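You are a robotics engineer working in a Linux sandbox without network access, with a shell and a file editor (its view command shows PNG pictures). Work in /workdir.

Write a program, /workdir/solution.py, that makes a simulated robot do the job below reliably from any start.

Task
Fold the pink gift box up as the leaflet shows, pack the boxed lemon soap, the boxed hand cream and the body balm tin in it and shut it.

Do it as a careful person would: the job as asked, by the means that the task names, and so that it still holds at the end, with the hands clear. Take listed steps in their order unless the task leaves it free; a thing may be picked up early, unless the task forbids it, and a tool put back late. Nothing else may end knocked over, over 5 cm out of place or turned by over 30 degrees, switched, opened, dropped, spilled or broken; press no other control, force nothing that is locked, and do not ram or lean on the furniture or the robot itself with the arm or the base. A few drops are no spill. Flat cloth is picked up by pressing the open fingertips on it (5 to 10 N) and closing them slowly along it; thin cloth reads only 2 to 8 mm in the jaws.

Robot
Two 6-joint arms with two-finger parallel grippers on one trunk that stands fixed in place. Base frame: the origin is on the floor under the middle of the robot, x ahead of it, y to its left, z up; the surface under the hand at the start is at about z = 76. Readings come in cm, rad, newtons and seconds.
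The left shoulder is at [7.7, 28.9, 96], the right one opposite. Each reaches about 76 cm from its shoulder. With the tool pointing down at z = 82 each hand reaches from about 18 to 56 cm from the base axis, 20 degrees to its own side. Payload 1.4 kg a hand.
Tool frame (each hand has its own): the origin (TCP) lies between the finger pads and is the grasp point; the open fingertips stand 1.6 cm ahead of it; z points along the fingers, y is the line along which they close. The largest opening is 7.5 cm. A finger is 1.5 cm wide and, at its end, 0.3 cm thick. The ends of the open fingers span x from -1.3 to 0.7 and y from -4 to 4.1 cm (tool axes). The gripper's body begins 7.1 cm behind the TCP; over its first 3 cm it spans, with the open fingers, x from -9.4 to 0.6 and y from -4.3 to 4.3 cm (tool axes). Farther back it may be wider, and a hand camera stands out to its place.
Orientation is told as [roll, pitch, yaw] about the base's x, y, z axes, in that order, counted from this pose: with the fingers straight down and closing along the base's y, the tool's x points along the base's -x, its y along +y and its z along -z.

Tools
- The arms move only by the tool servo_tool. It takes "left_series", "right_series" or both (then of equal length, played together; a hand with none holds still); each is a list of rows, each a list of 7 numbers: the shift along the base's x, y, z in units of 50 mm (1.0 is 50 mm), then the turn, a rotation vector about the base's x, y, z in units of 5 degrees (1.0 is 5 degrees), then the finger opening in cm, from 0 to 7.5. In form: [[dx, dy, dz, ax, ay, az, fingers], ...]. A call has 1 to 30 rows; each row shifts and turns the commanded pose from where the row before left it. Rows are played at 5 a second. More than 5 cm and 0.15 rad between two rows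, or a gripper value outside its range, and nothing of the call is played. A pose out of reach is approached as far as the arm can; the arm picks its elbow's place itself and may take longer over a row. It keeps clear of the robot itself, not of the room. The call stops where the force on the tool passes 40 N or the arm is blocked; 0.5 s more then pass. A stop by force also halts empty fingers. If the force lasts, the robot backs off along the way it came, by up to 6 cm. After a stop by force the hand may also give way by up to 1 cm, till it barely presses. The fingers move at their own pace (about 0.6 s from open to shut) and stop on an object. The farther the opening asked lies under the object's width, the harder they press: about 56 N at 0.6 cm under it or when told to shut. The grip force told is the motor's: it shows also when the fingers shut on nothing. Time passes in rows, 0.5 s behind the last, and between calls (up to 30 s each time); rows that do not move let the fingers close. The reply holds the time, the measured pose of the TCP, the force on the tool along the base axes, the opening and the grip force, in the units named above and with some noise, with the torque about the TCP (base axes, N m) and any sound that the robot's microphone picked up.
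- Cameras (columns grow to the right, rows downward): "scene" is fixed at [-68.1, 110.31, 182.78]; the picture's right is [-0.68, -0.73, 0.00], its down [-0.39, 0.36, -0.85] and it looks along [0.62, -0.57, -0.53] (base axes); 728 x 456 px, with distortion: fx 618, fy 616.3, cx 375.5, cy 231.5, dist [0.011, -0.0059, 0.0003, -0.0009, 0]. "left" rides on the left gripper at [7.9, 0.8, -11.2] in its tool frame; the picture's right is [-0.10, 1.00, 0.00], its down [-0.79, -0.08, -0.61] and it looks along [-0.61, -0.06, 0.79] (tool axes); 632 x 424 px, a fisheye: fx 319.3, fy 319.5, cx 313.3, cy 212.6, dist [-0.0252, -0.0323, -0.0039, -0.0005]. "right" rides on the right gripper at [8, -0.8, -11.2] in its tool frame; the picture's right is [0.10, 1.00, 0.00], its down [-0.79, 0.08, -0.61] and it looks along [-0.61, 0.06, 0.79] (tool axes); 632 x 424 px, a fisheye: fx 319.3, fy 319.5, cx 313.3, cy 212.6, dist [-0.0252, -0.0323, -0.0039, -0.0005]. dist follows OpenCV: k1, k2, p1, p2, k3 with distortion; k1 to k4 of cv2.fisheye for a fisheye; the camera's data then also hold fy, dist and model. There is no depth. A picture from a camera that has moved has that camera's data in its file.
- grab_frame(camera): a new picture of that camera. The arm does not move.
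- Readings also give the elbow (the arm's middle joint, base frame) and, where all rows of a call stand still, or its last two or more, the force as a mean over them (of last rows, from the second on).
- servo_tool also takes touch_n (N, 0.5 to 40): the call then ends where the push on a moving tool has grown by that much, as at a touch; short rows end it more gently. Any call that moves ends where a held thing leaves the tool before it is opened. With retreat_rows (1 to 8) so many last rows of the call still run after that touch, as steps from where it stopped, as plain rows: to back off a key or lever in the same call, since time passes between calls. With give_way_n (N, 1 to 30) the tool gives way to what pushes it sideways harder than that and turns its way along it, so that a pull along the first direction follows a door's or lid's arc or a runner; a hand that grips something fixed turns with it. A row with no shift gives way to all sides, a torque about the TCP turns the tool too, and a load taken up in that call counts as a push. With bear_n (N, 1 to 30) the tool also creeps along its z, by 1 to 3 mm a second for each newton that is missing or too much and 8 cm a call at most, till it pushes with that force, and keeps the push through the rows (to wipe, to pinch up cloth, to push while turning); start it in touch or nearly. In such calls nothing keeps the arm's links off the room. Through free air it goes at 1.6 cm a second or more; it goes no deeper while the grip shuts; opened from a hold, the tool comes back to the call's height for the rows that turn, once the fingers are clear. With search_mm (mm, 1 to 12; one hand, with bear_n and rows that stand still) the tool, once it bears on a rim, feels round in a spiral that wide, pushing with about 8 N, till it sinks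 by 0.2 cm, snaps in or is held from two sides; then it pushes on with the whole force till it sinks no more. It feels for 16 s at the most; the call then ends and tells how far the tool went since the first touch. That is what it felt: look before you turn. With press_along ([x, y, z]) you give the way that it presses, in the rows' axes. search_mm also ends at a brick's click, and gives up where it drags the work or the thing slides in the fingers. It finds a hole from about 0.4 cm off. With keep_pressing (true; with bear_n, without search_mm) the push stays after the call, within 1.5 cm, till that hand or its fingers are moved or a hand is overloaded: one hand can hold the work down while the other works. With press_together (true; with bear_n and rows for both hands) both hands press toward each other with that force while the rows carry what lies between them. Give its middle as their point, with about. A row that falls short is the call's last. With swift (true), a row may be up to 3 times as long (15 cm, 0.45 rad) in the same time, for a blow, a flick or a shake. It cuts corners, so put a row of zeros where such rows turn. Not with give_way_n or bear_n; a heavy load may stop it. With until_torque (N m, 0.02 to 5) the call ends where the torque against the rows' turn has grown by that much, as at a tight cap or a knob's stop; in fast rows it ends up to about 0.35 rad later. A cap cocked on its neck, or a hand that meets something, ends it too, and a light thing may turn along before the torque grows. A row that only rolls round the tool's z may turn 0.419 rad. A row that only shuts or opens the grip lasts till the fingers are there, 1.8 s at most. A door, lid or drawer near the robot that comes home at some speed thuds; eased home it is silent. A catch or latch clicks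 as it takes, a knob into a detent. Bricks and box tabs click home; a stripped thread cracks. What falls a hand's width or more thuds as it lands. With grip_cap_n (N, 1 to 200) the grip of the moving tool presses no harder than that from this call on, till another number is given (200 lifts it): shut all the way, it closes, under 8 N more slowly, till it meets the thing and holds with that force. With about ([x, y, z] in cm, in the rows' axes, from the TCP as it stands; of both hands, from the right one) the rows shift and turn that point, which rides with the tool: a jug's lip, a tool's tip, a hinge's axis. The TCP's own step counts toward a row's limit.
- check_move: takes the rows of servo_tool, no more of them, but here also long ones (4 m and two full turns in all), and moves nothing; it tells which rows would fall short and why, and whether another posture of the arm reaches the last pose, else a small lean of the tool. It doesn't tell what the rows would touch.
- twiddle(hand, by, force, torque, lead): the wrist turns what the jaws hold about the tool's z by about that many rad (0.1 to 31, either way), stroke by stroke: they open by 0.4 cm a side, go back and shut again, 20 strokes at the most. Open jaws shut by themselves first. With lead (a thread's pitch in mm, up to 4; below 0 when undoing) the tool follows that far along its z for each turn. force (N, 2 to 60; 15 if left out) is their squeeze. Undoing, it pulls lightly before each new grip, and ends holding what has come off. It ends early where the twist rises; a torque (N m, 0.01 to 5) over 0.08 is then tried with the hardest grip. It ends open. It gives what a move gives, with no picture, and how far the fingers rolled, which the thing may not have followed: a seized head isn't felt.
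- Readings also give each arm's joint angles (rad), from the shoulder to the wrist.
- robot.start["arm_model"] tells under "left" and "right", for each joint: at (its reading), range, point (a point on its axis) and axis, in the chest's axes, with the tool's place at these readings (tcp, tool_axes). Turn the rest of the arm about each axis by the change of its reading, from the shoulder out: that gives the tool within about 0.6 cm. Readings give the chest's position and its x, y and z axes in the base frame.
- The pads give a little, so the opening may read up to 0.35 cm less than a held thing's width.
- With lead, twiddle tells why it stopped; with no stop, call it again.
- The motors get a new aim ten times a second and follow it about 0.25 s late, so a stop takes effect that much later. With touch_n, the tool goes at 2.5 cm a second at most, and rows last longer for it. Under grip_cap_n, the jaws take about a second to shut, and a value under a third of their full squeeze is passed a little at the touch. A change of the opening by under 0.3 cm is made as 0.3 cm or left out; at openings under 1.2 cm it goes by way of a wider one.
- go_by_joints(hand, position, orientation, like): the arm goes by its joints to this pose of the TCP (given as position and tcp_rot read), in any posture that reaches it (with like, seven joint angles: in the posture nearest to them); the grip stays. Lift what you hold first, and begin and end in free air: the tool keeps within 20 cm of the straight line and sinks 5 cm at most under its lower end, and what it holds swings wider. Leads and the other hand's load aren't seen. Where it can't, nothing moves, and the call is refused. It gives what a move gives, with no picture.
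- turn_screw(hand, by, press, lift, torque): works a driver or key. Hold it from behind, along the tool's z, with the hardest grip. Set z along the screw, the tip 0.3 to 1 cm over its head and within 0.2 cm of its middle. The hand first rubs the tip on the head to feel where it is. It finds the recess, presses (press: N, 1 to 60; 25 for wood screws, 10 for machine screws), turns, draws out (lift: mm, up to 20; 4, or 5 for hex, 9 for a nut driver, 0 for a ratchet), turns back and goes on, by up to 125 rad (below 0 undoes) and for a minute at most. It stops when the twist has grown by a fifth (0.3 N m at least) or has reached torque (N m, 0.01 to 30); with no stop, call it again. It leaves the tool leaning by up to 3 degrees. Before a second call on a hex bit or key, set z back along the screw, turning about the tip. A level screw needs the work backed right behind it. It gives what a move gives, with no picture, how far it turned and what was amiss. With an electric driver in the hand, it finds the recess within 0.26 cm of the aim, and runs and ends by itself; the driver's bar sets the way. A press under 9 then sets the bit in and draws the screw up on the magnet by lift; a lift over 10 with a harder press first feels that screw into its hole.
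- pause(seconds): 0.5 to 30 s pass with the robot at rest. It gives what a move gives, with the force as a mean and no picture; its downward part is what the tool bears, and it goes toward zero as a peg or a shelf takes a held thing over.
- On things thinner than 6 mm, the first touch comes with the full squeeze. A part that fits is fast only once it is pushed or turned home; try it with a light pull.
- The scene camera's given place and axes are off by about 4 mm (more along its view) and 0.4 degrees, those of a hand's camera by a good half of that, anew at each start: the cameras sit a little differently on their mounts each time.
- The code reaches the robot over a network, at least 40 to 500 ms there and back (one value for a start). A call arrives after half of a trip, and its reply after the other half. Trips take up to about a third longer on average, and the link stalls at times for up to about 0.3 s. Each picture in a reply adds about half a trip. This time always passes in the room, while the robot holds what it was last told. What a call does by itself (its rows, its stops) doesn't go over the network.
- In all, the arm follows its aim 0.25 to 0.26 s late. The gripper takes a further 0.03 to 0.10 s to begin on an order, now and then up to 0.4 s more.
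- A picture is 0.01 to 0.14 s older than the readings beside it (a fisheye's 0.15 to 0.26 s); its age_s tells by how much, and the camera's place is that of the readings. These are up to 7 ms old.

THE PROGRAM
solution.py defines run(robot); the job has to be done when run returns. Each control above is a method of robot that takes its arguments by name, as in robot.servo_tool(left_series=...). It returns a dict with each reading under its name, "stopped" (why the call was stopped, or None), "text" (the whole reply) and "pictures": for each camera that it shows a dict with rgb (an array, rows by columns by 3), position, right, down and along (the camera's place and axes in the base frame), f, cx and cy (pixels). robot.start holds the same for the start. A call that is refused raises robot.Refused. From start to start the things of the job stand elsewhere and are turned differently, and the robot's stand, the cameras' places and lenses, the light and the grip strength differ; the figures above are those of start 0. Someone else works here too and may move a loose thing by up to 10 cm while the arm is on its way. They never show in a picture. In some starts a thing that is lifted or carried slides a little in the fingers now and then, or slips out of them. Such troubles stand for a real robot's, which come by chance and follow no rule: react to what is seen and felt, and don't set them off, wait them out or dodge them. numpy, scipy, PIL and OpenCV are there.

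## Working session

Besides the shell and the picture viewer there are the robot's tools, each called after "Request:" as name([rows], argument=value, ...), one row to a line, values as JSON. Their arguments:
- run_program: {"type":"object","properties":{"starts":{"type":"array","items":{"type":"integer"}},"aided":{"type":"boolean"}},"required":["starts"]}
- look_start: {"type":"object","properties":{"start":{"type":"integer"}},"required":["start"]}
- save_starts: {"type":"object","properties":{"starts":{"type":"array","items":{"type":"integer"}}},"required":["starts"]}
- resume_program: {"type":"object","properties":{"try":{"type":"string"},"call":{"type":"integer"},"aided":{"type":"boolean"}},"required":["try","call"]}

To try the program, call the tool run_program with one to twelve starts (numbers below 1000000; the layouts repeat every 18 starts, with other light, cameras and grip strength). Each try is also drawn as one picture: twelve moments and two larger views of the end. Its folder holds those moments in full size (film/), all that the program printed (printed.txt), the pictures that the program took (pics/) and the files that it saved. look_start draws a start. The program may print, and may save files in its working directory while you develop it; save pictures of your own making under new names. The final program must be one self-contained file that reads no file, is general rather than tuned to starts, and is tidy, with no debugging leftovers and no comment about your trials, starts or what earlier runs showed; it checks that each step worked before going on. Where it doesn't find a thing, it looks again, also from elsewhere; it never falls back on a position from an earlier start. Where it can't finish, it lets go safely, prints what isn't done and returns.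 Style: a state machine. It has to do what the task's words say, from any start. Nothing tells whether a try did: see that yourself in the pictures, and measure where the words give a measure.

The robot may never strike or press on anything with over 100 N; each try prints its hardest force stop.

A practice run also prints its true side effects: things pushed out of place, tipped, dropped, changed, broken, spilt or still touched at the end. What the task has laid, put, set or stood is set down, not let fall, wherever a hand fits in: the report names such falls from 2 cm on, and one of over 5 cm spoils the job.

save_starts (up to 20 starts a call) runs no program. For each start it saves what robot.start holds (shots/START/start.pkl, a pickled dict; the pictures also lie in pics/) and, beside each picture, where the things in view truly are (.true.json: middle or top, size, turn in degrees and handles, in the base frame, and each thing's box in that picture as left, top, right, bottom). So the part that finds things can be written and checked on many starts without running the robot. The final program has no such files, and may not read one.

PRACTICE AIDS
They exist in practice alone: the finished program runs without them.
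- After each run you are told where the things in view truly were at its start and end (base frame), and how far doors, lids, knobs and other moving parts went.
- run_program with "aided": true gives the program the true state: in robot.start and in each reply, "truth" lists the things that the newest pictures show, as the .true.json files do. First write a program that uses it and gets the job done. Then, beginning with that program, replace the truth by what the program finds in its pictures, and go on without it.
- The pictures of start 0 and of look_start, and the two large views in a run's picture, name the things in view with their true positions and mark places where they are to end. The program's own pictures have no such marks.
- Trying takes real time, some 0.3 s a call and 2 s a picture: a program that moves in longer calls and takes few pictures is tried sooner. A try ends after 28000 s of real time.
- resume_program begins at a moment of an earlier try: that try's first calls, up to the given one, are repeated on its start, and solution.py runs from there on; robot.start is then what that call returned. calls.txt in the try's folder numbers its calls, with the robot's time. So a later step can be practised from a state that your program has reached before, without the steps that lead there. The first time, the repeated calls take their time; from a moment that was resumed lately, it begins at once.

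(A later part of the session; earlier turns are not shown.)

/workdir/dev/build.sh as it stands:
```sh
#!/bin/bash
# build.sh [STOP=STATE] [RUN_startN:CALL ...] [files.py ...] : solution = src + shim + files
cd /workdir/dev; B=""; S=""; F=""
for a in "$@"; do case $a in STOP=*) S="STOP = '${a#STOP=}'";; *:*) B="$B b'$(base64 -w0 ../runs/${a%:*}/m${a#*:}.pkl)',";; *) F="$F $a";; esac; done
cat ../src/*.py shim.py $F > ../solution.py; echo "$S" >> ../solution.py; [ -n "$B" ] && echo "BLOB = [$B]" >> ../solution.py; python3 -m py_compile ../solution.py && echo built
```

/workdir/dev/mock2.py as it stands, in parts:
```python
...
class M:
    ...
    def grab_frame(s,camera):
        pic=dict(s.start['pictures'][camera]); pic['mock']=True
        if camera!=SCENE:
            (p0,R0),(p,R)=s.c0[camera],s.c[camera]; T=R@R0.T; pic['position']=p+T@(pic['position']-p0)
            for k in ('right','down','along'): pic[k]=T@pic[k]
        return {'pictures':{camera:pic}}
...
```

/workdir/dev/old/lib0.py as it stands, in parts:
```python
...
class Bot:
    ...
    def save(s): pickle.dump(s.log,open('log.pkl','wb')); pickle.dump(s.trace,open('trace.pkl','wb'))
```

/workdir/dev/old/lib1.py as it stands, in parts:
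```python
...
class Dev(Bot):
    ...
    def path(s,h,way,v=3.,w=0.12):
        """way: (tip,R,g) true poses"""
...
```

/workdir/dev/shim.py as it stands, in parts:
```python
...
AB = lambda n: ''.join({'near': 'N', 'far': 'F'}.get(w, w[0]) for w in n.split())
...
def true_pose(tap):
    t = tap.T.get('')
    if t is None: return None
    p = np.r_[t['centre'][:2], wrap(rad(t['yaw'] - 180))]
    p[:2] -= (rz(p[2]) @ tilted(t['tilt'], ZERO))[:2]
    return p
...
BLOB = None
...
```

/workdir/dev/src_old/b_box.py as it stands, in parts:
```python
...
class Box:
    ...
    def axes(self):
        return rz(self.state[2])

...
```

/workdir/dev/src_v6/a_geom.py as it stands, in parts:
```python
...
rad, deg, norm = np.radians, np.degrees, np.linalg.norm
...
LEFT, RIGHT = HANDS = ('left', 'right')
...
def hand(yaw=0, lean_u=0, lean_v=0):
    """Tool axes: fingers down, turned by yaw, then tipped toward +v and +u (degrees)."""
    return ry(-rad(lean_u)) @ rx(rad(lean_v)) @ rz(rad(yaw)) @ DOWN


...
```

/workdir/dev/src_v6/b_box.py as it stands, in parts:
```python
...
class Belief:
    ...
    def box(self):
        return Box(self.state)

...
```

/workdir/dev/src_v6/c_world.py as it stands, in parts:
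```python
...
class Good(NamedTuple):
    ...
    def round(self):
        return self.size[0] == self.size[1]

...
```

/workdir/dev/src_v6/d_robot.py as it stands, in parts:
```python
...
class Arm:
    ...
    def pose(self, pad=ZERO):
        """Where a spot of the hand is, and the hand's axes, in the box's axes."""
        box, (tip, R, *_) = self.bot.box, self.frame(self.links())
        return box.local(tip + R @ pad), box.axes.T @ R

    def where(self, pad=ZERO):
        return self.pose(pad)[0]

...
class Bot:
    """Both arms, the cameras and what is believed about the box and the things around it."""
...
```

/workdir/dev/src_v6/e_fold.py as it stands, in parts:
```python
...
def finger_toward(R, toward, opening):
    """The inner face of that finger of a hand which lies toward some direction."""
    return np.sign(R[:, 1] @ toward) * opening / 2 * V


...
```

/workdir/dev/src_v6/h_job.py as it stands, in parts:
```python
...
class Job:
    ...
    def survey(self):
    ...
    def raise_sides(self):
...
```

```bash
cd /workdir; cat > dev/e47.py <<'EOF'
_play = Bot.play
WATCH = ['far side']
TR = [False]
def play(self, ways, **o):
    try: _play(self, ways, **o)
    finally:
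      if TR[0]:
        T = self.robot.T; s = f'  {self.robot.n}'
        for arm in self.arms:
            if arm in ways and arm.name == RIGHT:
                heel = finger_toward(hand(90), -U, arm.width + .54)
                at, R = arm.pose(heel); toe = arm.where(-heel)
                s += f" | heel {at.round(2)} toe {toe.round(2)} y {deg(R[:,1]).round(1)} zv {deg(R[1,2]):.1f} F {(self.box.axes.T @ arm.force).round().astype(int)} g{arm.width:.2f}"
        p = true_pose(self.robot)
        print(s, ' '.join(f"{AB(n)}{T[n]['now']:.1f}" + '?' * (n not in self.robot.fresh) for n in WATCH), '' if p is None else (p * [1, 1, 57.3]).round(1))
Bot.play = play
_wait = Bot.wait
def wait(self, s):
    _wait(self, s); T = self.robot.T; print('  wait', self.right.width, ' '.join(f"{AB(n)}{T[n]['now']:.1f}" + '?' * (n not in self.robot.fresh) for n in WATCH))
Bot.wait = wait
def main(job):
    if not BLOB: job.state = job.survey()
    TR[0] = True
    while job.tries['loosening the', 'far side'] < 4 and not job.tries['creasing the', 'far side']: job.raise_sides()
EOF
dev/build.sh e47.py
```

```text
built
```

Request:
run_program(starts=[1080], aided=true)

```text
start 1080: the program ran to its end; ended at 194 s after 93 calls; force stops 0; side effects: gb box is still touched; picture: runs/099_start1080/film.png
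truly, at the start (base frame, cm): pink gift box middle [43.7, -10.3, 76.1], turned 151.0 degrees; boxed lemon soap middle [68.1, -18.4, 78.3], turned 91.0 degrees; pink gift box inside top [43.7, -10.4, 76.3], turned 151.0 degrees; boxed hand cream middle [68.4, -4.4, 78.3], turned 91.0 degrees; body balm tin middle [68.7, 8.0, 78.2], turned 89.0 degrees; pink gift box back wall middle [38.2, -20.0, 76.1], turned to -0.0 degrees (shut 90.0, open 0.0); pink gift box lid middle [33.0, -29.4, 76.1], turned to -0.0 degrees (shut 90.0, open 0.0); pink gift box right back ear middle [28.1, -14.2, 76.1], turned to 0.0 degrees (shut 90.0, open 0.0); pink gift box right lid wing middle [23.5, -24.4, 76.1], turned to 0.0 degrees (shut 90.0, open 0.0); pink gift box right front ear middle [39.1, 5.3, 76.1], turned to -0.0 degrees (shut 90.0, open 0.0); pink gift box right side middle [33.5, -4.5, 76.1], turned to 0.0 degrees (shut 90.0, open 0.0); pink gift box left lid wing middle [42.1, -34.9, 76.1], turned to 0.0 degrees (shut 90.0, open 0.0); pink gift box left back ear middle [48.4, -25.7, 76.1], turned to 0.0 degrees (shut 90.0, open 0.0); pink gift box lid flap middle [27.9, -38.3, 76.1], turned to 0.0 degrees (shut 90.0, open 0.0); pink gift box front wall middle [49.3, -0.5, 76.1], turned to -0.0 degrees (shut 90.0, open 0.0); pink gift box wall top middle [50.7, 2.0, 76.1], turned to -0.0 degrees (shut 90.0, open 0.0)
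truly, at the end (base frame, cm): pink gift box middle [32.5, -7.0, 76.1], turned 152.0 degrees; boxed lemon soap middle [68.1, -18.4, 78.3], turned 91.0 degrees; pink gift box inside top [32.5, -7.1, 76.3], turned 152.0 degrees; boxed hand cream middle [68.4, -4.4, 78.3], turned 91.0 degrees; body balm tin middle [68.7, 8.0, 78.2], turned 89.0 degrees; pink gift box front wall middle [37.9, 2.9, 76.2], turned to 0.2 degrees (shut 90.0, open 0.0); pink gift box wall top middle [39.2, 5.4, 76.2], turned to -0.0 degrees (shut 90.0, open 0.0); pink gift box left side middle [40.8, -11.4, 78.7], turned to 84.9 degrees (shut 90.0, open 0.0); pink gift box right front ear middle [27.6, 8.4, 76.2], turned to 0.2 degrees (shut 90.0, open 0.0); pink gift box inner wall middle [40.6, 7.9, 76.2], turned to 0.0 degrees (shut 90.0, open 0.0); pink gift box right side middle [22.2, -1.5, 76.2], turned to 0.3 degrees (shut 90.0, open 0.0); pink gift box left back ear middle [36.0, -21.5, 78.6], turned to -9.7 degrees (shut 90.0, open 0.0); pink gift box left front ear middle [46.5, -1.8, 78.6], turned to -9.7 degrees (shut 90.0, open 0.0); pink gift box back wall middle [27.2, -16.9, 76.2], turned to 0.0 degrees (shut 90.0, open 0.0); pink gift box right back ear middle [17.0, -11.3, 76.2], turned to 0.1 degrees (shut 90.0, open 0.0); pink gift box left lid wing middle [31.4, -31.7, 76.2], turned to 0.2 degrees (shut 90.0, open 0.0)
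truly, parts that move: pink gift box back wall turns from 90 (shut) to 0 (open) degrees: -0 at the start, -0 to 0.2 on the way, 0 at the end; pink gift box lid turns from 90 (shut) to 0 (open) degrees: -0 at the start, -0.3 to -0 on the way, -0 at the end; pink gift box right back ear turns from 90 (shut) to 0 (open) degrees: 0 at the start, 0 to 0.2 on the way, 0.1 at the end; pink gift box right lid wing turns from 90 (shut) to 0 (open) degrees: 0 at the start, 0 to 0 on the way, -0 at the end; pink gift box right front ear turns from 90 (shut) to 0 (open) degrees: -0 at the start, -0 to 0.2 on the way, 0.2 at the end; pink gift box right side turns from 90 (shut) to 0 (open) degrees: 0 at the start, 0 to 0.3 on the way, 0.3 at the end; pink gift box left lid wing turns from 90 (shut) to 0 (open) degrees: 0 at the start, 0 to 0.2 on the way, 0.2 at the end; pink gift box left back ear turns from 90 (shut) to 0 (open) degrees: 0 at the start, -24.1 to 0.2 on the way, -9.7 at the end
```

```bash
cd /workdir; cat runs/099_start1080/log.txt | cut -c1-200; sed -n 30,130p runs/098_start1080/calls.txt | awk '{printf "%s:%s:%s ",$1,$2,substr($4,1,2)}'
```

```text
## SURVEY @0 t0  [ 43.7 -10.3 -29. ] []
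  look@0 l 224/226 s3 e[1.  0.4 1.9]? 
  look@0 r 179/182 s3 e[0.5 0.4 1. ]? 
  look@2 l 100/103 s5 e[0.5 0.4 0. ] 
  leaflet (array([45.4, 24.1]), array([32.3, 64. ]))
  look@5 l 140/145 s3 e[ 0.4  0.3 -0.5] 
  look@7 l 91/97 s1 e[ 0.4  0.4 -0.5] 
  look@9 l 119/121 s1 e[ 0.4  0.4 -0.5] 
  look@12 r 150/153 s1 e[ 0.3  0.4 -0.3] 
  look@14 r 134/142 s1 e[ 0.2  0.3 -0.4] 
  look@16 r 124/137 s0 e[ 0.2  0.3 -0.5] 
  good hand cream [ 69.   -4.4  76.9 -91.1] [68.4, -4.4, 78.3] 91.0 0
  good body balm tin [69.3  8.3 76.8 12.3] [68.7, 8.0, 78.2] 89.0 0
  good lemon soap [ 68.5 -18.5  76.8  90.2] [68.1, -18.4, 78.3] 91.0 0
## SIDES @16 t46  [ 43.7 -10.3 -29. ] []
> drag_blank right 3.484205469735921 [-11.6   3.1   0. ] @16 t46
  17 | heel [ 3.39 -0.37  6.71] toe [ 3.42 -7.9   6.62] y [-0.2 57.3  0.7] zv 0.7 F [-1  0  0] g6.99 Fs0.0 [ 43.7 -10.3 -29. ]
  look@18 r 106/110 s2 e[ 0.1  0.3 -0.5] 
  19 | heel [ 3.72 -0.16  1.7 ] toe [ 3.72 -7.69  1.66] y [-0.  57.3  0.3] zv 0.3 F [1 0 0] g6.99 Fs0.0 [ 43.7 -10.3 -29. ]
  20 | heel [ 3.36 -0.46  1.04] toe [ 3.38 -7.98  1.11] y [-0.1 57.3 -0.5] zv -0.5 F [-2 -2  1] g6.99 Fs0.0 [ 43.7 -10.3 -29. ]
  21 | heel [ 3.38 -0.74  0.28] toe [ 3.36 -8.27  0.39] y [ 0.1 57.3 -0.8] zv -0.8 F [-1 -1  9] g6.99 Fs0.0 [ 43.7 -10.3 -29. ]
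  22 | heel [-7.72 -3.37  0.4 ] toe [ -7.69 -10.9    0.38] y [-0.2 57.3  0.2] zv 0.2 F [ 7  2 14] g6.99 Fs0.2 [ 36.5  -8.1 -29. ]
  23 | heel [-7.97 -3.83  5.71] toe [ -7.97 -11.36   5.79] y [-0.  57.3 -0.7] zv -0.7 F [ 0  0 -1] g6.99 Fs0.2 [ 36.5  -8.1 -29. ]
  look@24 r 102/110 s0 e[0.  0.5 0. ] 
  =  [ 36.5  -8.1 -29. ]
> loosen_far_side @24 t60
  25 | heel [ 7.15 -3.55  6.34] toe [15.2  -3.56  6.12] y [-57.3   0.1   1.6] zv -0.1 F [-4 -3  0] g7.51 Fs0.2 [ 36.5  -8.1 -29. ]
  look@26 r 75/99 s1 e[0.1 0.4 0. ] 
  27 | heel [ 7.38 -3.24  1.56] toe [15.43 -3.26  1.31] y [-57.3   0.1   1.8] zv 0.4 F [-1 -1  1] g7.51 Fs0.2 [ 36.5  -8.1 -29. ]
  28 | heel [ 7.14 -3.55  1.13] toe [15.18 -3.53  0.82] y [-57.3  -0.1   2.2] zv 0.0 F [1 1 1] g7.51 Fs0.2 [ 36.5  -8.1 -29. ]
  29 | heel [ 7.21 -3.47  0.25] toe [15.25 -3.45 -0.04] y [-57.3  -0.2   2. ] zv 0.2 F [1 2 5] g7.51 Fs0.2 [ 36.5  -8.1 -29. ]
  30 | heel [ 7.1  -3.52  0.23] toe [15.15 -3.5  -0.07] y [-57.3  -0.1   2.1] zv -0.0 F [ 1  0 22] g7.51 Fs0.2 [ 36.5  -8.1 -29. ]
  31 | heel [ 7.47 -3.54  0.23] toe [14.64 -3.53 -0.09] y [-57.2  -0.    2.5] zv -0.0 F [-1  0 22] g6.64 Fs0.2 [ 36.7  -8.2 -29. ]
  32 | heel [ 7.4  -3.42  0.22] toe [14.47 -3.38  1.12] y [-56.8  -0.3  -7.3] zv -0.0 F [ 1  1 23] g6.59 Fs13.0 [ 36.7  -8.2 -29. ]
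  wait 6.56 Fs13.2
  34 | heel [ 7.39 -3.37  0.23] toe [14.22 -3.32  1.86] y [-55.7  -0.4 -13.3] zv 0.0 F [ 0  1 21] g6.48 Fs21.2 [ 36.7  -8.2 -29. ]
  wait 6.48 Fs21.2
  36 | heel [ 7.36 -3.32  0.21] toe [14.05 -3.29  2.25] y [-54.8  -0.3 -16.7] zv 0.0 F [ 0  1 22] g6.45 Fs25.8 [ 36.7  -8.2 -29. ]
  wait 6.43 Fs25.8
  38 | heel [ 6.96 -3.68  5.76] toe [14.85 -3.68  7.39] y [-56.1  -0.  -11.6] zv -1.1 F [ 1  2 -1] g7.51 Fs9.3 [ 36.7  -8.2 -29. ]
  look@39 r 83/87 s1 e[ 0.1  0.2 -0.1] 
  = Fs9 [ 36.7  -8.2 -29. ]
> drag_blank right 1.8103726725823044 [-6.1  1.4  0. ] @39 t93
  40 | heel [ 1.85 -0.82  5.97] toe [ 1.89 -8.35  6.08] y [-0.4 57.3 -0.8] zv -0.8 F [2 2 0] g6.99 Fs9.3 [ 36.7  -8.2 -29. ]
  look@41 r 102/107 s1 e[ 0.1  0.2 -0.1] 
  42 | heel [ 2.06 -0.44  2.03] toe [ 2.08 -7.97  1.9 ] y [-0.1 57.3  0.9] zv 0.9 F [0 0 0] g6.99 Fs9.3 [ 36.7  -8.2 -29. ]
  43 | heel [ 1.81 -0.69  1.23] toe [ 1.8  -8.22  1.19] y [ 0.  57.3  0.3] zv 0.3 F [-1 -1  1] g6.99 Fs9.3 [ 36.7  -8.2 -29. ]
  44 | heel [ 1.56 -0.98  0.27] toe [ 1.57 -8.51  0.35] y [-0.1 57.3 -0.6] zv -0.6 F [ 0 -1 10] g6.99 Fs9.3 [ 36.7  -8.2 -29. ]
  45 | heel [-3.84 -2.31  0.33] toe [-3.86 -9.84  0.34] y [ 0.1 57.3 -0.1] zv -0.1 F [6 2 9] g6.99 Fs9.3 [ 32.8  -7.1 -28. ]
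  46 | heel [-4.05 -2.85  5.79] toe [ -4.07 -10.38   5.92] y [ 0.1 57.3 -1. ] zv -1.0 F [ 1 -1 -1] g6.99 Fs9.3 [ 32.8  -7.1 -28. ]
  look@47 r 100/106 s0 e[-0.   0.5 -0.1] 
  = Fs9 [ 32.8  -7.1 -28. ]
> loosen_far_side @47 t105
  48 | heel [ 7.23 -3.42  6.23] toe [15.28 -3.43  6.01] y [-57.3   0.1   1.6] zv -0.1 F [-2 -2  0] g7.51 Fs9.3 [ 32.8  -7.1 -28. ]
  look@49 r 71/97 s1 e[ 0.1  0.4 -0.3] 
  50 | heel [ 7.33 -3.41  1.47] toe [15.37 -3.39  1.2 ] y [-57.3  -0.1   1.9] zv 0.4 F [-1  1  2] g7.51 Fs9.3 [ 32.8  -7.1 -28. ]
  51 | heel [ 7.23 -3.52  1.14] toe [15.27 -3.51  0.84] y [-57.3  -0.1   2.2] zv -0.0 F [-1  0  0] g7.51 Fs9.3 [ 32.8  -7.1 -28. ]
  52 | heel [ 7.26 -3.38  0.24] toe [15.3  -3.37 -0.06] y [-57.3  -0.1   2.2] zv 0.1 F [-1 -1  7] g7.51 Fs9.3 [ 32.8  -7.1 -28. ]
  53 | heel [ 7.2  -3.45  0.24] toe [15.24 -3.42 -0.06] y [-57.3  -0.2   2.1] zv -0.1 F [ 1  0 22] g7.51 Fs9.3 [ 32.8  -7.1 -28. ]
  54 | heel [ 7.62 -3.5   0.25] toe [14.59 -3.5  -0.06] y [-57.2  -0.    2.6] zv -0.2 F [-1 -1 22] g6.43 Fs9.3 [ 33.1  -7.2 -28. ]
  55 | heel [ 7.62 -3.44  0.24] toe [14.42 -3.42  1.13] y [-56.8  -0.2  -7.4] zv -0.1 F [ 1  2 21] g6.32 Fs22.4 [ 33.1  -7.2 -28. ]
  wait 6.32 Fs22.5
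  57 | heel [ 7.57 -3.34  0.26] toe [14.18 -3.31  1.79] y [-55.8  -0.2 -12.9] zv 0.2 F [ 0  0 22] g6.24 Fs29.9 [ 33.1  -7.2 -28. ]
  wait 6.21 Fs29.9
  59 | heel [ 8.2  -3.24  0.22] toe [13.9  -3.26  2.06] y [-54.5   0.2 -17.6] zv 0.2 F [ 1  2 21] g5.45 Fs32.6 [ 32.9  -7.1 -28. ]
  wait 4.78 Fs30.2
  61 | heel [ 7.19 -3.68  5.6 ] toe [15.03 -3.69  7.28] y [-56.   0. -12.] zv -1.2 F [ 1  1 -1] g7.48 Fs13.1 [ 32.6  -7.  -28. ]
  look@62 r 81/87 s0 e[ 0.1  0.2 -0.2] 
  = Fs13 [ 32.6  -7.  -28. ]
> lift_side @62 t138
  63 | heel [ 12.24 -24.39  20.54] toe [ 16.07 -31.43  20.54] y [-27.4  50.3  -0. ] zv -0.3 F [2 1 0] g7.48 Fs13.1? [ 32.6  -7.  -28. ]
  64 Fs13.1 [ 32.6  -7.  -28. ]
  look@65 l 130/161 s1 e[ 0.1  0.2 -0.1] 
  66 Fs13.1 [ 32.6  -7.  -28. ]
  67 Fs13.1 [ 32.6  -7.  -28. ]
  68 | heel [ 7.86 -3.71  9.  ] toe [15.77 -3.81  7.68] y [-56.5   0.8   9.4] zv 28.6 F [ 0 -1  0] g7.48 Fs13.1 [ 32.6  -7.  -28. ]
  look@69 r 100/104 s1 e[ 0.   0.2 -0.1] 
  70 | heel [ 7.51 -3.75  2.27] toe [15.41 -3.74  0.89] y [-56.4  -0.    9.9] zv 28.7 F [0 0 1] g7.48 Fs13.1 [ 32.6  -7.  -28. ]
  71 | heel [ 6.24 -3.87  1.98] toe [14.12 -3.87  0.34] y [-56.1   0.   11.7] zv 28.5 F [5 0 4] g7.51 Fs13.1 [ 32.6  -7.  -28. ]
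  72 | heel [ 6.06 -3.9   2.52] toe [13.95 -3.9   0.9 ] y [-56.1  -0.   11.5] zv 28.6 F [ 3 -1 -2] g7.51 Fs19.6 [ 32.6  -7.  -28. ]
  73 | heel [ 5.76 -3.89  3.35] toe [13.64 -3.87  1.71] y [-56.1  -0.1  11.7] zv 28.5 F [ 5  0 -3] g7.51 Fs29.2 [ 32.6  -7.  -28. ]
  74 | heel [ 5.28 -3.91  3.97] toe [13.18 -3.9   2.41] y [-56.2  -0.   11.1] zv 28.4 F [ 6  0 -2] g7.51 Fs38.6 [ 32.6  -7.  -28. ]
  75 | heel [ 4.43 -3.93  4.84] toe [12.33 -3.96  3.29] y [-56.2   0.2  11.1] zv 28.1 F [ 7  1 -2] g7.51 Fs52.2 [ 32.6  -7.  -28. ]
  76 | heel [ 2.56 -3.8   5.51] toe [10.5  -3.8   4.15] y [-56.5  -0.    9.7] zv 28.6 F [4 1 0] g7.51 Fs76.1 [ 32.6  -7.  -28. ]
  77 | heel [ 1.97 -3.63  5.12] toe [ 9.93 -3.66  3.94] y [-56.7   0.2   8.4] zv 29.2 F [ 4 -2  1] g7.51 Fs82.2 [ 32.6  -7.  -28. ]
  78 | heel [ 1.29 -3.47  5.08] toe [ 9.25 -3.5   3.83] y [-56.6   0.3   8.9] zv 28.9 F [ 6 -3  3] g7.51 Fs92.5 [ 32.6  -7.  -28. ]
  79 | heel [ 0.65 -3.62  5.07] toe [ 8.58 -3.58  3.69] y [-56.5  -0.3   9.8] zv 29.1 F [ 4 -1  2] g7.51 Fs103.9 [ 32.6  -7.  -28. ]
  80 | heel [ 6.47 -3.86 10.02] toe [14.36 -3.92  8.58] y [-56.4   0.4  10.3] zv 27.6 F [0 2 0] g7.48 Fs51.0 [ 32.6  -7.  -28. ]
  ? Fs 45/45 sd1.0 50/51
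  look@81 r 100/106 s0 e[ 0.1  0.1 -0.5] 
  ? Fs 45/45 sd1.0 50/51
  = Fs51 [ 32.6  -7.  -28. ]
> crease_side @81 t171
  82 | heel [13.47 -2.94  8.26] toe [13.67 -3.44  8.21] y [-21.6  52.9   4.8] zv 10.3 F [ 0 -2  0] g0.00 Fs51.0 [ 32.6  -7.  -28. ]
  look@83 r 84/85 s3 e[ 0.2  0.3 -0.4] 
  84 | heel [13.48 -2.66  3.39] toe [13.67 -3.16  3.3 ] y [-19.6  53.    9.2] zv 10.1 F [-2 -1  0] g0.00 Fs51.0 [ 32.6  -7.  -28. ]
  85 | heel [13.09 -2.61  2.53] toe [13.28 -3.11  2.44] y [-19.6  53.    9.7] zv 10.5 F [ 2 -1  0] g0.00 Fs51.0 [ 32.6  -7.  -28. ]
  86 | heel [11.19 -2.57  3.58] toe [11.38 -3.07  3.49] y [-19.7  53.    9.3] zv 10.2 F [4 2 1] g0.00 Fs75.8 [ 32.6  -7.  -28. ]
  87 | heel [ 9.5  -2.65  3.82] toe [ 9.68 -3.15  3.74] y [-19.6  53.1   8.9] zv 10.0 F [ 4  0 -1] g0.00 Fs94.1 [ 32.6  -7.  -28. ]
  88 | heel [ 7.8  -2.56  4.19] toe [ 7.98 -3.06  4.11] y [-19.7  53.    9.1] zv 10.4 F [5 2 1] g0.00 Fs116.9 [ 32.6  -7.  -28. ]
  89 | heel [ 6.19 -2.71  3.88] toe [ 6.37 -3.21  3.79] y [-19.4  53.   10.1] zv 10.4 F [ 2 -2  2] g0.00 Fs134.5 [ 32.6  -7.  -28. ]
  90 | heel [ 5.88 -2.61  3.48] toe [ 6.06 -3.11  3.38] y [-19.5  52.8  10.6] zv 10.8 F [5 0 9] g0.00 Fs140.5 [ 32.6  -7.  -28. ]
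  wait 0.0 Fs145.0
  92 | heel [10.8  -2.66  9.82] toe [11.01 -3.16  9.78] y [-21.5  52.9   4.6] zv 9.9 F [1 0 1] g0.00 Fs84.9 [ 32.5  -7.  -28. ]
  ? Fs 65/65 sd0.4 85/85
  look@93 r 103/104 s0 e[ 0.2  0.2 -0.2] 
  ? Fs 65/65 sd0.4 85/85
  = Fs85 Ffe-10 Fbe-10 [ 32.5  -7.  -28. ]
END SIDES calls 93 sim 193 real 158 Fs85 Ffe-10 Fbe-10
30:69.1:se 31:75.8:se 32:77.9:se 33:79.8:pa 34:81.5:se 35:84.5:pa 36:86.0:se 37:89.7:pa 38:92.3:se 39:92.5:gr 40:96.0:se 41:96.2:gr 42:98.0:se 43:99.0:se 44:100.5:se 45:103.2:se 46:105.1:se 47:105.3:gr 48:110.0:se 49:110.2:gr 50:112.0:se 51:113.0:se 52:114.0:se 53:114.9:se 54:116.2:se 55:117.7:se 56:124.4:se 57:126.7:se 58:126.9:gr 59:131.4:se 60:136.5:se 61:136.7:gr 62:138.4:se 63:140.9:se 64:144.6:se 65:144.8:gr 66:146.6:se 67:147.9:se 68:150.2:se 69:151.3:se 70:152.6:se 71:153.7:se 72:154.8:se 73:156.8:se 74:158.1:se 75:159.2:se 76:160.1:se 77:162.8:se 78:162.9:gr 79:165.3:se 80:170.4:se 81:173.8:se 82:173.9:gr 83:175.7:se 84:176.6:se 85:178.3:se 86:181.0:se 87:182.9:se 88:183.1:gr 89:187.8:se 90:188.0:gr 91:189.8:se 92:190.9:se 93:191.8:se 94:192.6:se 95:193.9:se 96:195.4:se 97:202.1:se 98:204.4:se 99:204.6:gr 100:209.6:se 101:214.3:se 102:214.4:gr 103:216.2:se 104:218.7:se 105:222.7:se 106:222.9:gr 107:224.6:se 108:225.8:se 109:228.0:se 110:229.1:se 111:230.4:se 112:231.5:se 113:232.6:se 114:234.7:se 115:235.8:se 116:236.8:se 117:239.5:se 118:239.7:gr 119:242.1:se 120:246.8:se 121:250.2:se 122:250.3:gr 123:252.1:se 124:253.2:se 125:254.1:se 126:255.4:se 127:256.9:se 128:263.6:se 129:265.9:se 130:266.1:gr 
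```

```bash
cd /workdir; ls runs/098_start1080/pics/*.png | xargs -n1 basename | tr '\n' ' '; python3 - <<'EOF'
import glob,os
from PIL import Image, ImageDraw
pics=sorted(glob.glob('/workdir/runs/098_start1080/pics/*.png'))
sel=[p for p in pics if 39<=int(os.path.basename(p)[:3])<=135][:12]
W,H=632,424
sheet=Image.new('RGB',(W*3,H*4))
for i,p in enumerate(sel):
    im=Image.open(p).convert('RGB'); ImageDraw.Draw(im).text((3,3),os.path.basename(p),fill='yellow'); sheet.paste(im,((i%3)*W,(i//3)*H))
sheet.save('/tmp/a.png')
EOF
```

```text
000_left.png 000_right.png 000_scene.png 002_left.png 006_left.png 009_left.png 012_left.png 016_right.png 019_right.png 022_right.png 024_right.png 032_right.png 035_right.png 052_right.png 055_right.png 062_right.png 065_right.png 076_right.png 080_left.png 085_right.png 100_right.png 106_right.png 113_right.png 115_right.png 126_right.png 129_left.png 134_right.png 147_right.png 152_right.png 161_right.png 165_left.png 169_right.png 182_right.png 187_right.png 197_right.png 201_left.png 205_right.png 218_right.png 222_right.png 232_right.png 236_left.png 240_right.png 253_right.png 
```

View /tmp/a.png

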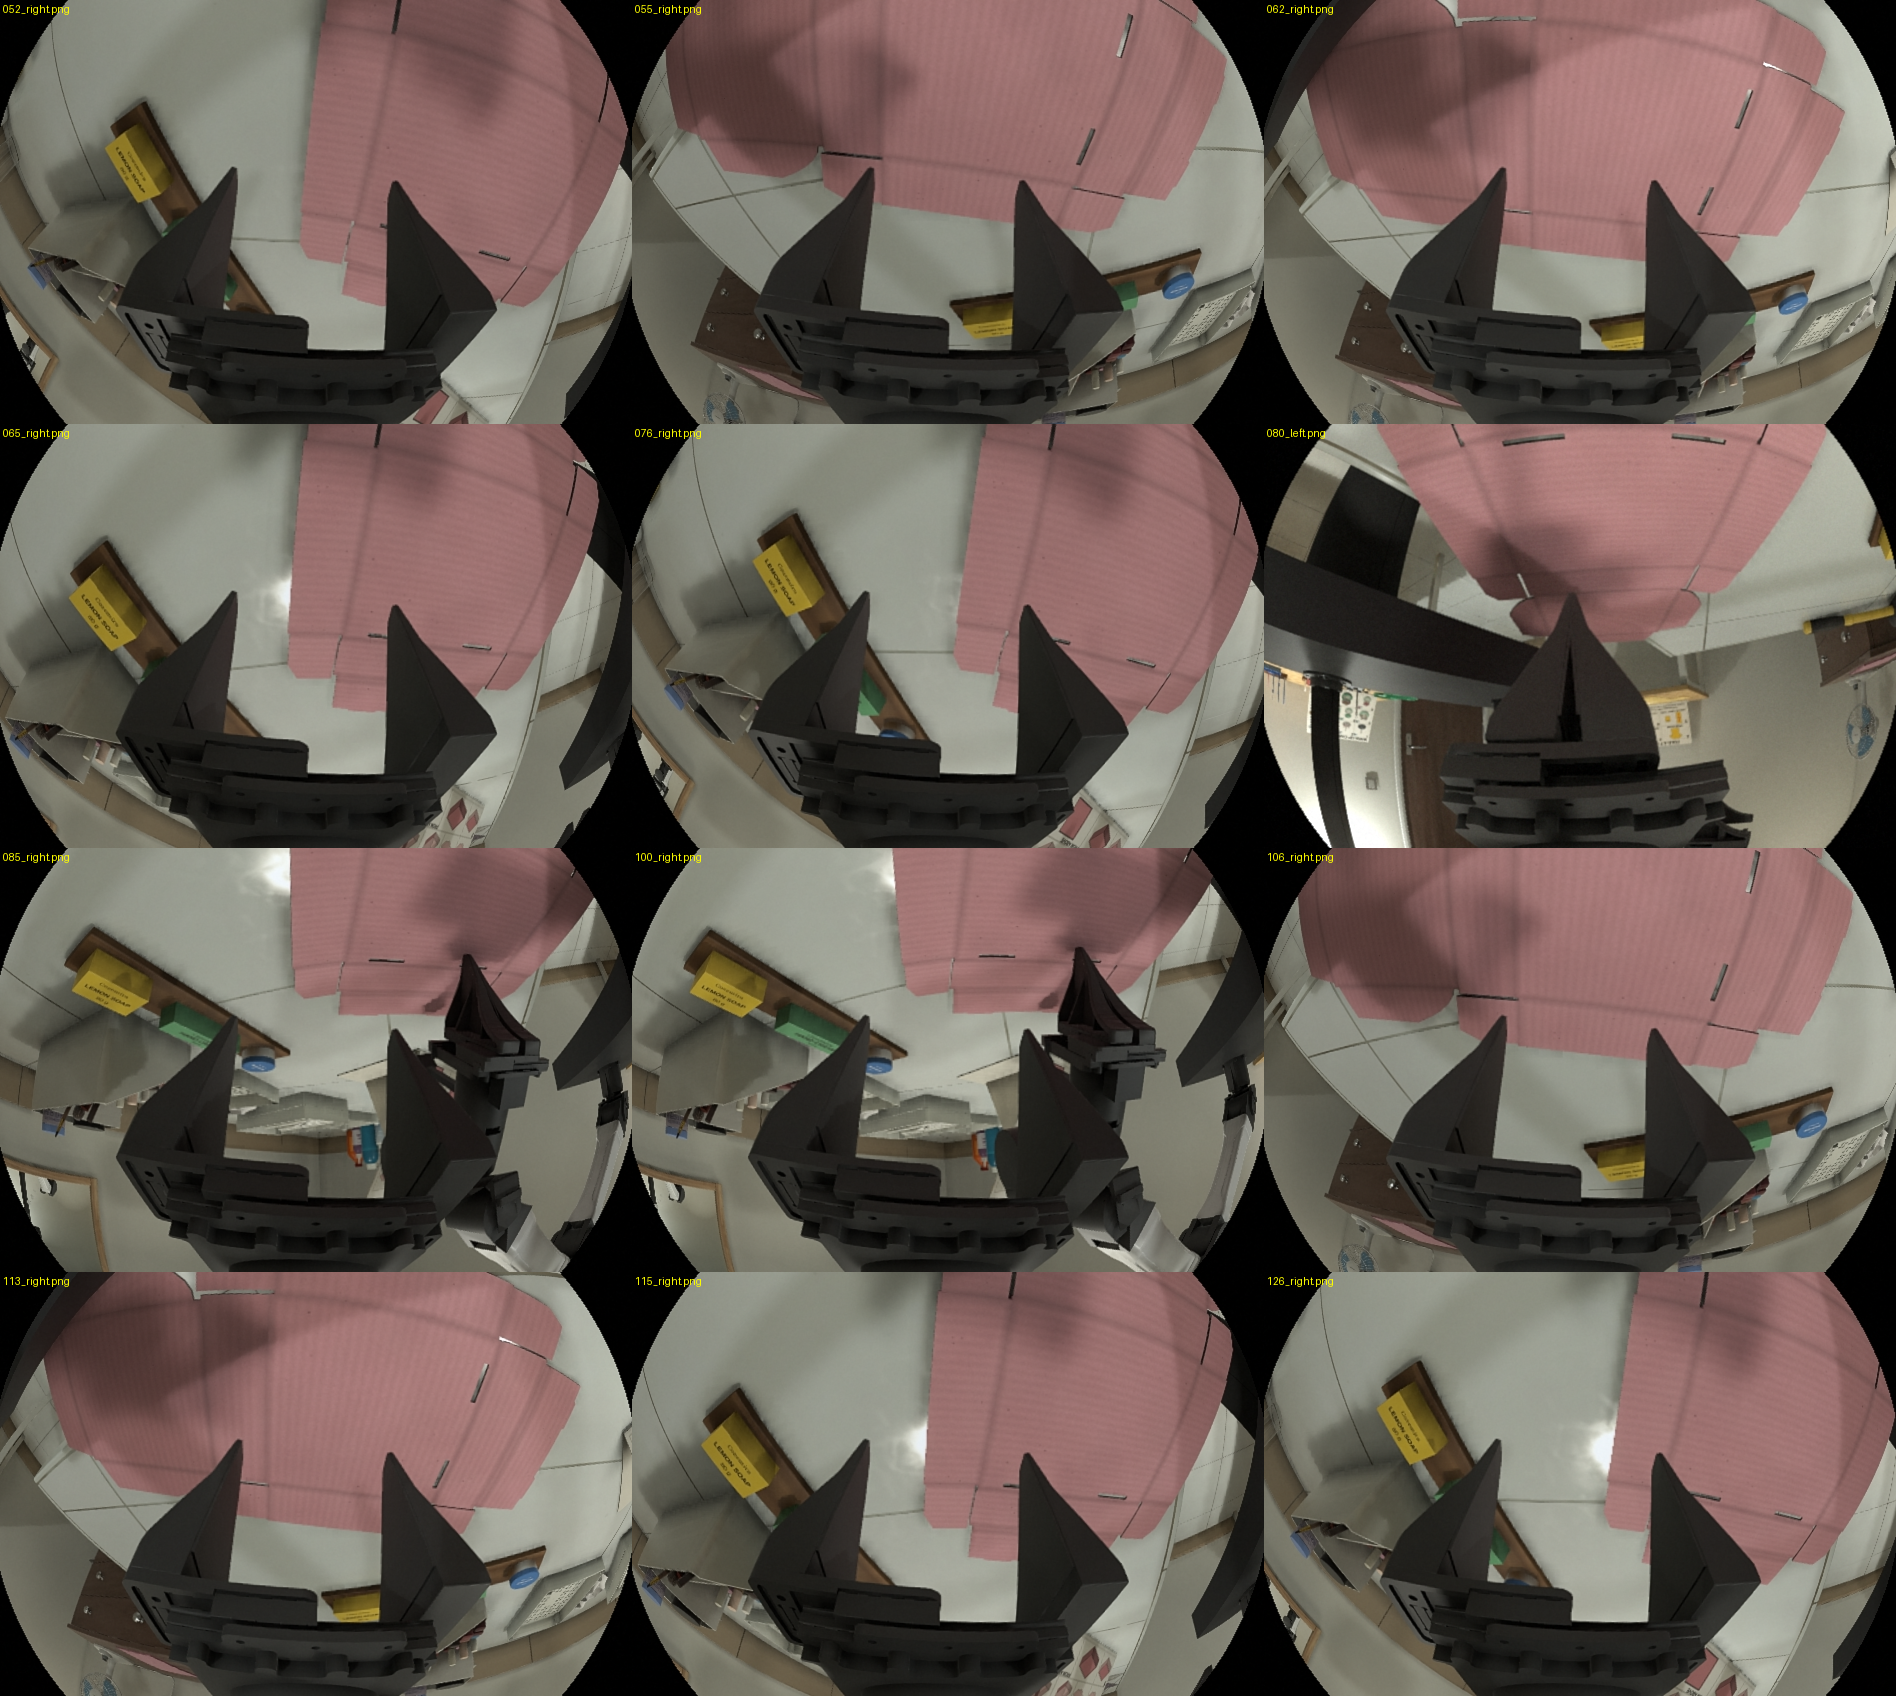

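```bash
cd /workdir; cat > solution.py <<'EOF'
import numpy as np
def run(robot):
    def show(r):
        print({k: r[k] for k in ('time','right_position','right_tcp_rot','right_contact_force','right_grip_width','right_gripper_force')})
        for t in r.get('truth') or []:
            if t['name'] in ('pink gift box','pink gift box left side'): print('  ',t['name'],t.get('centre'),t.get('yaw'),t.get('now'))
    show(robot.start)
    r=robot.grab_frame(camera='right'); show(r)
    robot.grab_frame(camera='left')
EOF
```

```text
(no output)
```

Request:
resume_program(try="098_start1080", call=56, aided=true)

```text
start 1080: the program crashed; ended at 125 s after 1 calls; force stops 0; side effects: gb box left side is still touched; picture: runs/100_start1080/film.png
truly, at the start (base frame, cm): pink gift box middle [43.7, -10.3, 76.1], turned 151.0 degrees; boxed lemon soap middle [68.1, -18.4, 78.3], turned 91.0 degrees; pink gift box inside top [43.7, -10.4, 76.3], turned 151.0 degrees; boxed hand cream middle [68.4, -4.4, 78.3], turned 91.0 degrees; body balm tin middle [68.7, 8.0, 78.2], turned 89.0 degrees; pink gift box back wall middle [38.2, -20.0, 76.1], turned to -0.0 degrees (shut 90.0, open 0.0); pink gift box lid middle [33.0, -29.4, 76.1], turned to -0.0 degrees (shut 90.0, open 0.0); pink gift box right back ear middle [28.1, -14.2, 76.1], turned to 0.0 degrees (shut 90.0, open 0.0); pink gift box right lid wing middle [23.5, -24.4, 76.1], turned to 0.0 degrees (shut 90.0, open 0.0); pink gift box right front ear middle [39.1, 5.3, 76.1], turned to -0.0 degrees (shut 90.0, open 0.0); pink gift box right side middle [33.5, -4.5, 76.1], turned to 0.0 degrees (shut 90.0, open 0.0); pink gift box left lid wing middle [42.1, -34.9, 76.1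], turned to 0.0 degrees (shut 90.0, open 0.0); pink gift box left back ear middle [48.4, -25.7, 76.1], turned to 0.0 degrees (shut 90.0, open 0.0); pink gift box lid flap middle [27.9, -38.3, 76.1], turned to 0.0 degrees (shut 90.0, open 0.0); pink gift box front wall middle [49.3, -0.5, 76.1], turned to -0.0 degrees (shut 90.0, open 0.0); pink gift box wall top middle [50.7, 2.0, 76.1], turned to -0.0 degrees (shut 90.0, open 0.0)
truly, at the end (base frame, cm): pink gift box middle [36.9, -8.3, 76.1], turned 151.0 degrees; boxed lemon soap middle [68.1, -18.4, 78.3], turned 91.0 degrees; pink gift box inside top [36.8, -8.5, 76.3], turned 151.0 degrees; boxed hand cream middle [68.4, -4.4, 78.3], turned 91.0 degrees; body balm tin middle [68.7, 8.0, 78.2], turned 89.0 degrees; pink gift box left side middle [47.1, -14.0, 76.6], turned to 10.0 degrees (shut 90.0, open 0.0); pink gift box left back ear middle [41.6, -23.8, 76.6], turned to 0.2 degrees (shut 90.0, open 0.0); pink gift box left front ear middle [52.5, -4.2, 76.6], turned to -0.0 degrees (shut 90.0, open 0.0); pink gift box back wall middle [31.4, -18.1, 76.2], turned to 0.0 degrees (shut 90.0, open 0.0); pink gift box front wall middle [42.3, 1.5, 76.2], turned to 0.2 degrees (shut 90.0, open 0.0); pink gift box wall top middle [43.7, 4.0, 76.2], turned to -0.0 degrees (shut 90.0, open 0.0); pink gift box left lid wing middle [35.4, -33.0, 76.2], turned to 0.1 degrees (shut 90.0, open 0.0); pink gift box inner wall middle [45.1, 6.5, 76.2], turned to -0.0 degrees (shut 90.0, open 0.0); gift board middle [68.4, -5.9, 76.5], turned 89.0 degrees; pink gift box lid middle [26.2, -27.5, 76.2], turned to -0.0 degrees (shut 90.0, open 0.0); pink gift box right side middle [26.6, -2.6, 76.2], turned to 0.4 degrees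 (shut 90.0, open 0.0)
truly, parts that move: pink gift box back wall turns from 90 (shut) to 0 (open) degrees: -0 at the start, -0 to 0.2 on the way, 0 at the end; pink gift box lid turns from 90 (shut) to 0 (open) degrees: -0 at the start, -0.1 to -0 on the way, -0 at the end; pink gift box right back ear turns from 90 (shut) to 0 (open) degrees: 0 at the start, 0 to 0.2 on the way, 0.2 at the end; pink gift box right lid wing turns from 90 (shut) to 0 (open) degrees: 0 at the start, 0 to 0 on the way, -0 at the end; pink gift box right front ear turns from 90 (shut) to 0 (open) degrees: -0 at the start, -0 to 0.2 on the way, 0.2 at the end; pink gift box right side turns from 90 (shut) to 0 (open) degrees: 0 at the start, 0 to 0.4 on the way, 0.4 at the end; pink gift box left lid wing turns from 90 (shut) to 0 (open) degrees: 0 at the start, 0 to 0.1 on the way, 0.1 at the end; pink gift box left back ear turns from 90 (shut) to 0 (open) degrees: 0 at the start, 0 to 0.2 on the way, 0.2 at the end
{'time': 124.4, 'right_position': [47.67, -15.53, 78.3], 'right_tcp_rot': [-0.007, -0.025, 1.119], 'right_contact_force': [1.9, 0.1, 3.0], 'right_grip_width': 2.38, 'right_gripper_force': 8.8}
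   pink gift box [36.9, -8.3, 76.1] 151.0 None
   pink gift box left side [47.1, -14.0, 76.6] None 10.0
Traceback (most recent call last):
  File "solution.py", line 8, in run
    r=robot.grab_frame(camera='right'); show(r)
                                        ~~~~^^^
  File "solution.py", line 4, in show
    print({k: r[k] for k in ('time','right_position','right_tcp_rot','right_contact_force','right_grip_width','right_gripper_force')})
              ~^^^
KeyError: 'time'
```

```bash
cd /workdir; cat > solution.py <<'EOF'
def run(robot):
    r = robot.start
    print(r['text'][:900])
    for t in r.get('truth') or []:
        if t['name'] in ('pink gift box','pink gift box left side'): print('  ',t['name'],t.get('centre'),t.get('yaw'),t.get('now'))
EOF
ls runs/100_start1080 runs/100_start1080/pics | head -20
```

```text
runs/100_start1080:
calls.txt
film
film.png
pics
printed.txt
solution.py

runs/100_start1080/pics:
076_right.json
076_right.png
```

Request:
resume_program(try="098_start1080", call=56, aided=true)

```text
start 1080: the program ran to its end; ended at 125 s after 0 calls; force stops 0; side effects: gb box left side is still touched; picture: runs/101_start1080/film.png
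truly, at the start (base frame, cm): pink gift box middle [43.7, -10.3, 76.1], turned 151.0 degrees; boxed lemon soap middle [68.1, -18.4, 78.3], turned 91.0 degrees; pink gift box inside top [43.7, -10.4, 76.3], turned 151.0 degrees; boxed hand cream middle [68.4, -4.4, 78.3], turned 91.0 degrees; body balm tin middle [68.7, 8.0, 78.2], turned 89.0 degrees; pink gift box back wall middle [38.2, -20.0, 76.1], turned to -0.0 degrees (shut 90.0, open 0.0); pink gift box lid middle [33.0, -29.4, 76.1], turned to -0.0 degrees (shut 90.0, open 0.0); pink gift box right back ear middle [28.1, -14.2, 76.1], turned to 0.0 degrees (shut 90.0, open 0.0); pink gift box right lid wing middle [23.5, -24.4, 76.1], turned to 0.0 degrees (shut 90.0, open 0.0); pink gift box right front ear middle [39.1, 5.3, 76.1], turned to -0.0 degrees (shut 90.0, open 0.0); pink gift box right side middle [33.5, -4.5, 76.1], turned to 0.0 degrees (shut 90.0, open 0.0); pink gift box left lid wing middle [42.1, -34.9, 76.1], turned to 0.0 degrees (shut 90.0, open 0.0); pink gift box left back ear middle [48.4, -25.7, 76.1], turned to 0.0 degrees (shut 90.0, open 0.0); pink gift box lid flap middle [27.9, -38.3, 76.1], turned to 0.0 degrees (shut 90.0, open 0.0); pink gift box front wall middle [49.3, -0.5, 76.1], turned to -0.0 degrees (shut 90.0, open 0.0); pink gift box wall top middle [50.7, 2.0, 76.1], turned to -0.0 degrees (shut 90.0, open 0.0)
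truly, at the end (base frame, cm): pink gift box middle [36.9, -8.3, 76.1], turned 151.0 degrees; boxed lemon soap middle [68.1, -18.4, 78.3], turned 91.0 degrees; pink gift box inside top [36.8, -8.5, 76.3], turned 151.0 degrees; boxed hand cream middle [68.4, -4.4, 78.3], turned 91.0 degrees; body balm tin middle [68.7, 8.0, 78.2], turned 89.0 degrees; pink gift box left side middle [47.1, -14.0, 76.6], turned to 10.0 degrees (shut 90.0, open 0.0); pink gift box left back ear middle [41.6, -23.8, 76.6], turned to 0.2 degrees (shut 90.0, open 0.0); pink gift box left front ear middle [52.5, -4.2, 76.6], turned to -0.0 degrees (shut 90.0, open 0.0); pink gift box back wall middle [31.4, -18.1, 76.2], turned to 0.0 degrees (shut 90.0, open 0.0); pink gift box front wall middle [42.3, 1.5, 76.2], turned to 0.2 degrees (shut 90.0, open 0.0); pink gift box wall top middle [43.7, 4.0, 76.2], turned to -0.0 degrees (shut 90.0, open 0.0); pink gift box left lid wing middle [35.4, -33.0, 76.2], turned to 0.1 degrees (shut 90.0, open 0.0); pink gift box inner wall middle [45.1, 6.5, 76.2], turned to -0.0 degrees (shut 90.0, open 0.0); gift board middle [68.4, -5.9, 76.5], turned 89.0 degrees; pink gift box lid middle [26.2, -27.5, 76.2], turned to -0.0 degrees (shut 90.0, open 0.0); pink gift box right side middle [26.6, -2.6, 76.2], turned to 0.4 degrees (shut 90.0, open 0.0)
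truly, parts that move: pink gift box back wall turns from 90 (shut) to 0 (open) degrees: -0 at the start, -0 to -0 on the way, 0 at the end; pink gift box lid turns from 90 (shut) to 0 (open) degrees: -0 at the start, -0 to -0 on the way, -0 at the end; pink gift box right back ear turns from 90 (shut) to 0 (open) degrees: 0 at the start, 0 to 0 on the way, 0 at the end; pink gift box right lid wing turns from 90 (shut) to 0 (open) degrees: 0 at the start, 0 to 0 on the way, 0 at the end; pink gift box right front ear turns from 90 (shut) to 0 (open) degrees: -0 at the start, -0 to -0 on the way, -0 at the end; pink gift box right side turns from 90 (shut) to 0 (open) degrees: 0 at the start, 0 to 0.4 on the way, 0.4 at the end; pink gift box left lid wing turns from 90 (shut) to 0 (open) degrees: 0 at the start, 0 to 0.1 on the way, 0.1 at the end; pink gift box left back ear turns from 90 (shut) to 0 (open) degrees: 0 at the start, 0 to 0.2 on the way, 0.2 at the end
time: 124.4
left_position: [23.98, 21.2, 97.46]
left_tcp_rot: [0.037, 0.028, 0.063]
left_contact_force: [-0.6, -0.8, -0.2]
left_mean force: [-0.13, -0.04, -0.05]
left_moment: [0.01, 0.0, 0.01]
left_grip_width: 7.45
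left_gripper_force: 0.0
left_joint angles: [0.379, -0.087, 0.0, 1.936, 1.333, 1.592, 0.442]
left_elbow: [5.7, 30.08, 122.29]
right_position: [47.67, -15.53, 78.3]
right_tcp_rot: [-0.007, -0.025, 1.119]
right_contact_force: [1.9, 0.1, 3.0]
right_mean force: [-0.15, -0.74, 2.48]
right_moment: [0.01, 0.16, -0.03]
right_grip_width: 2.38
right_gripper_force: 8.8
right_joint angles: [0.396, 0.937, 0.0, 1.246, 0.935, 1.56, -0.723]
right_elbow: [27.48, -20.97, 111.59]
right joints allow a turn about the tool's z of: [2.793, -1.222]
chest position: [0.01, -0.01, 96.0]
chest axes: [[1.0, 0.0, 0.0], [0.0, 1.0, 0.0], [0.0, 0.0, 1.0]]
   pink gift box [36.9, -8.3, 76.1] 151.0 None
   pink gift box left side [47.1, -14.0, 76.6] None 10.0
```

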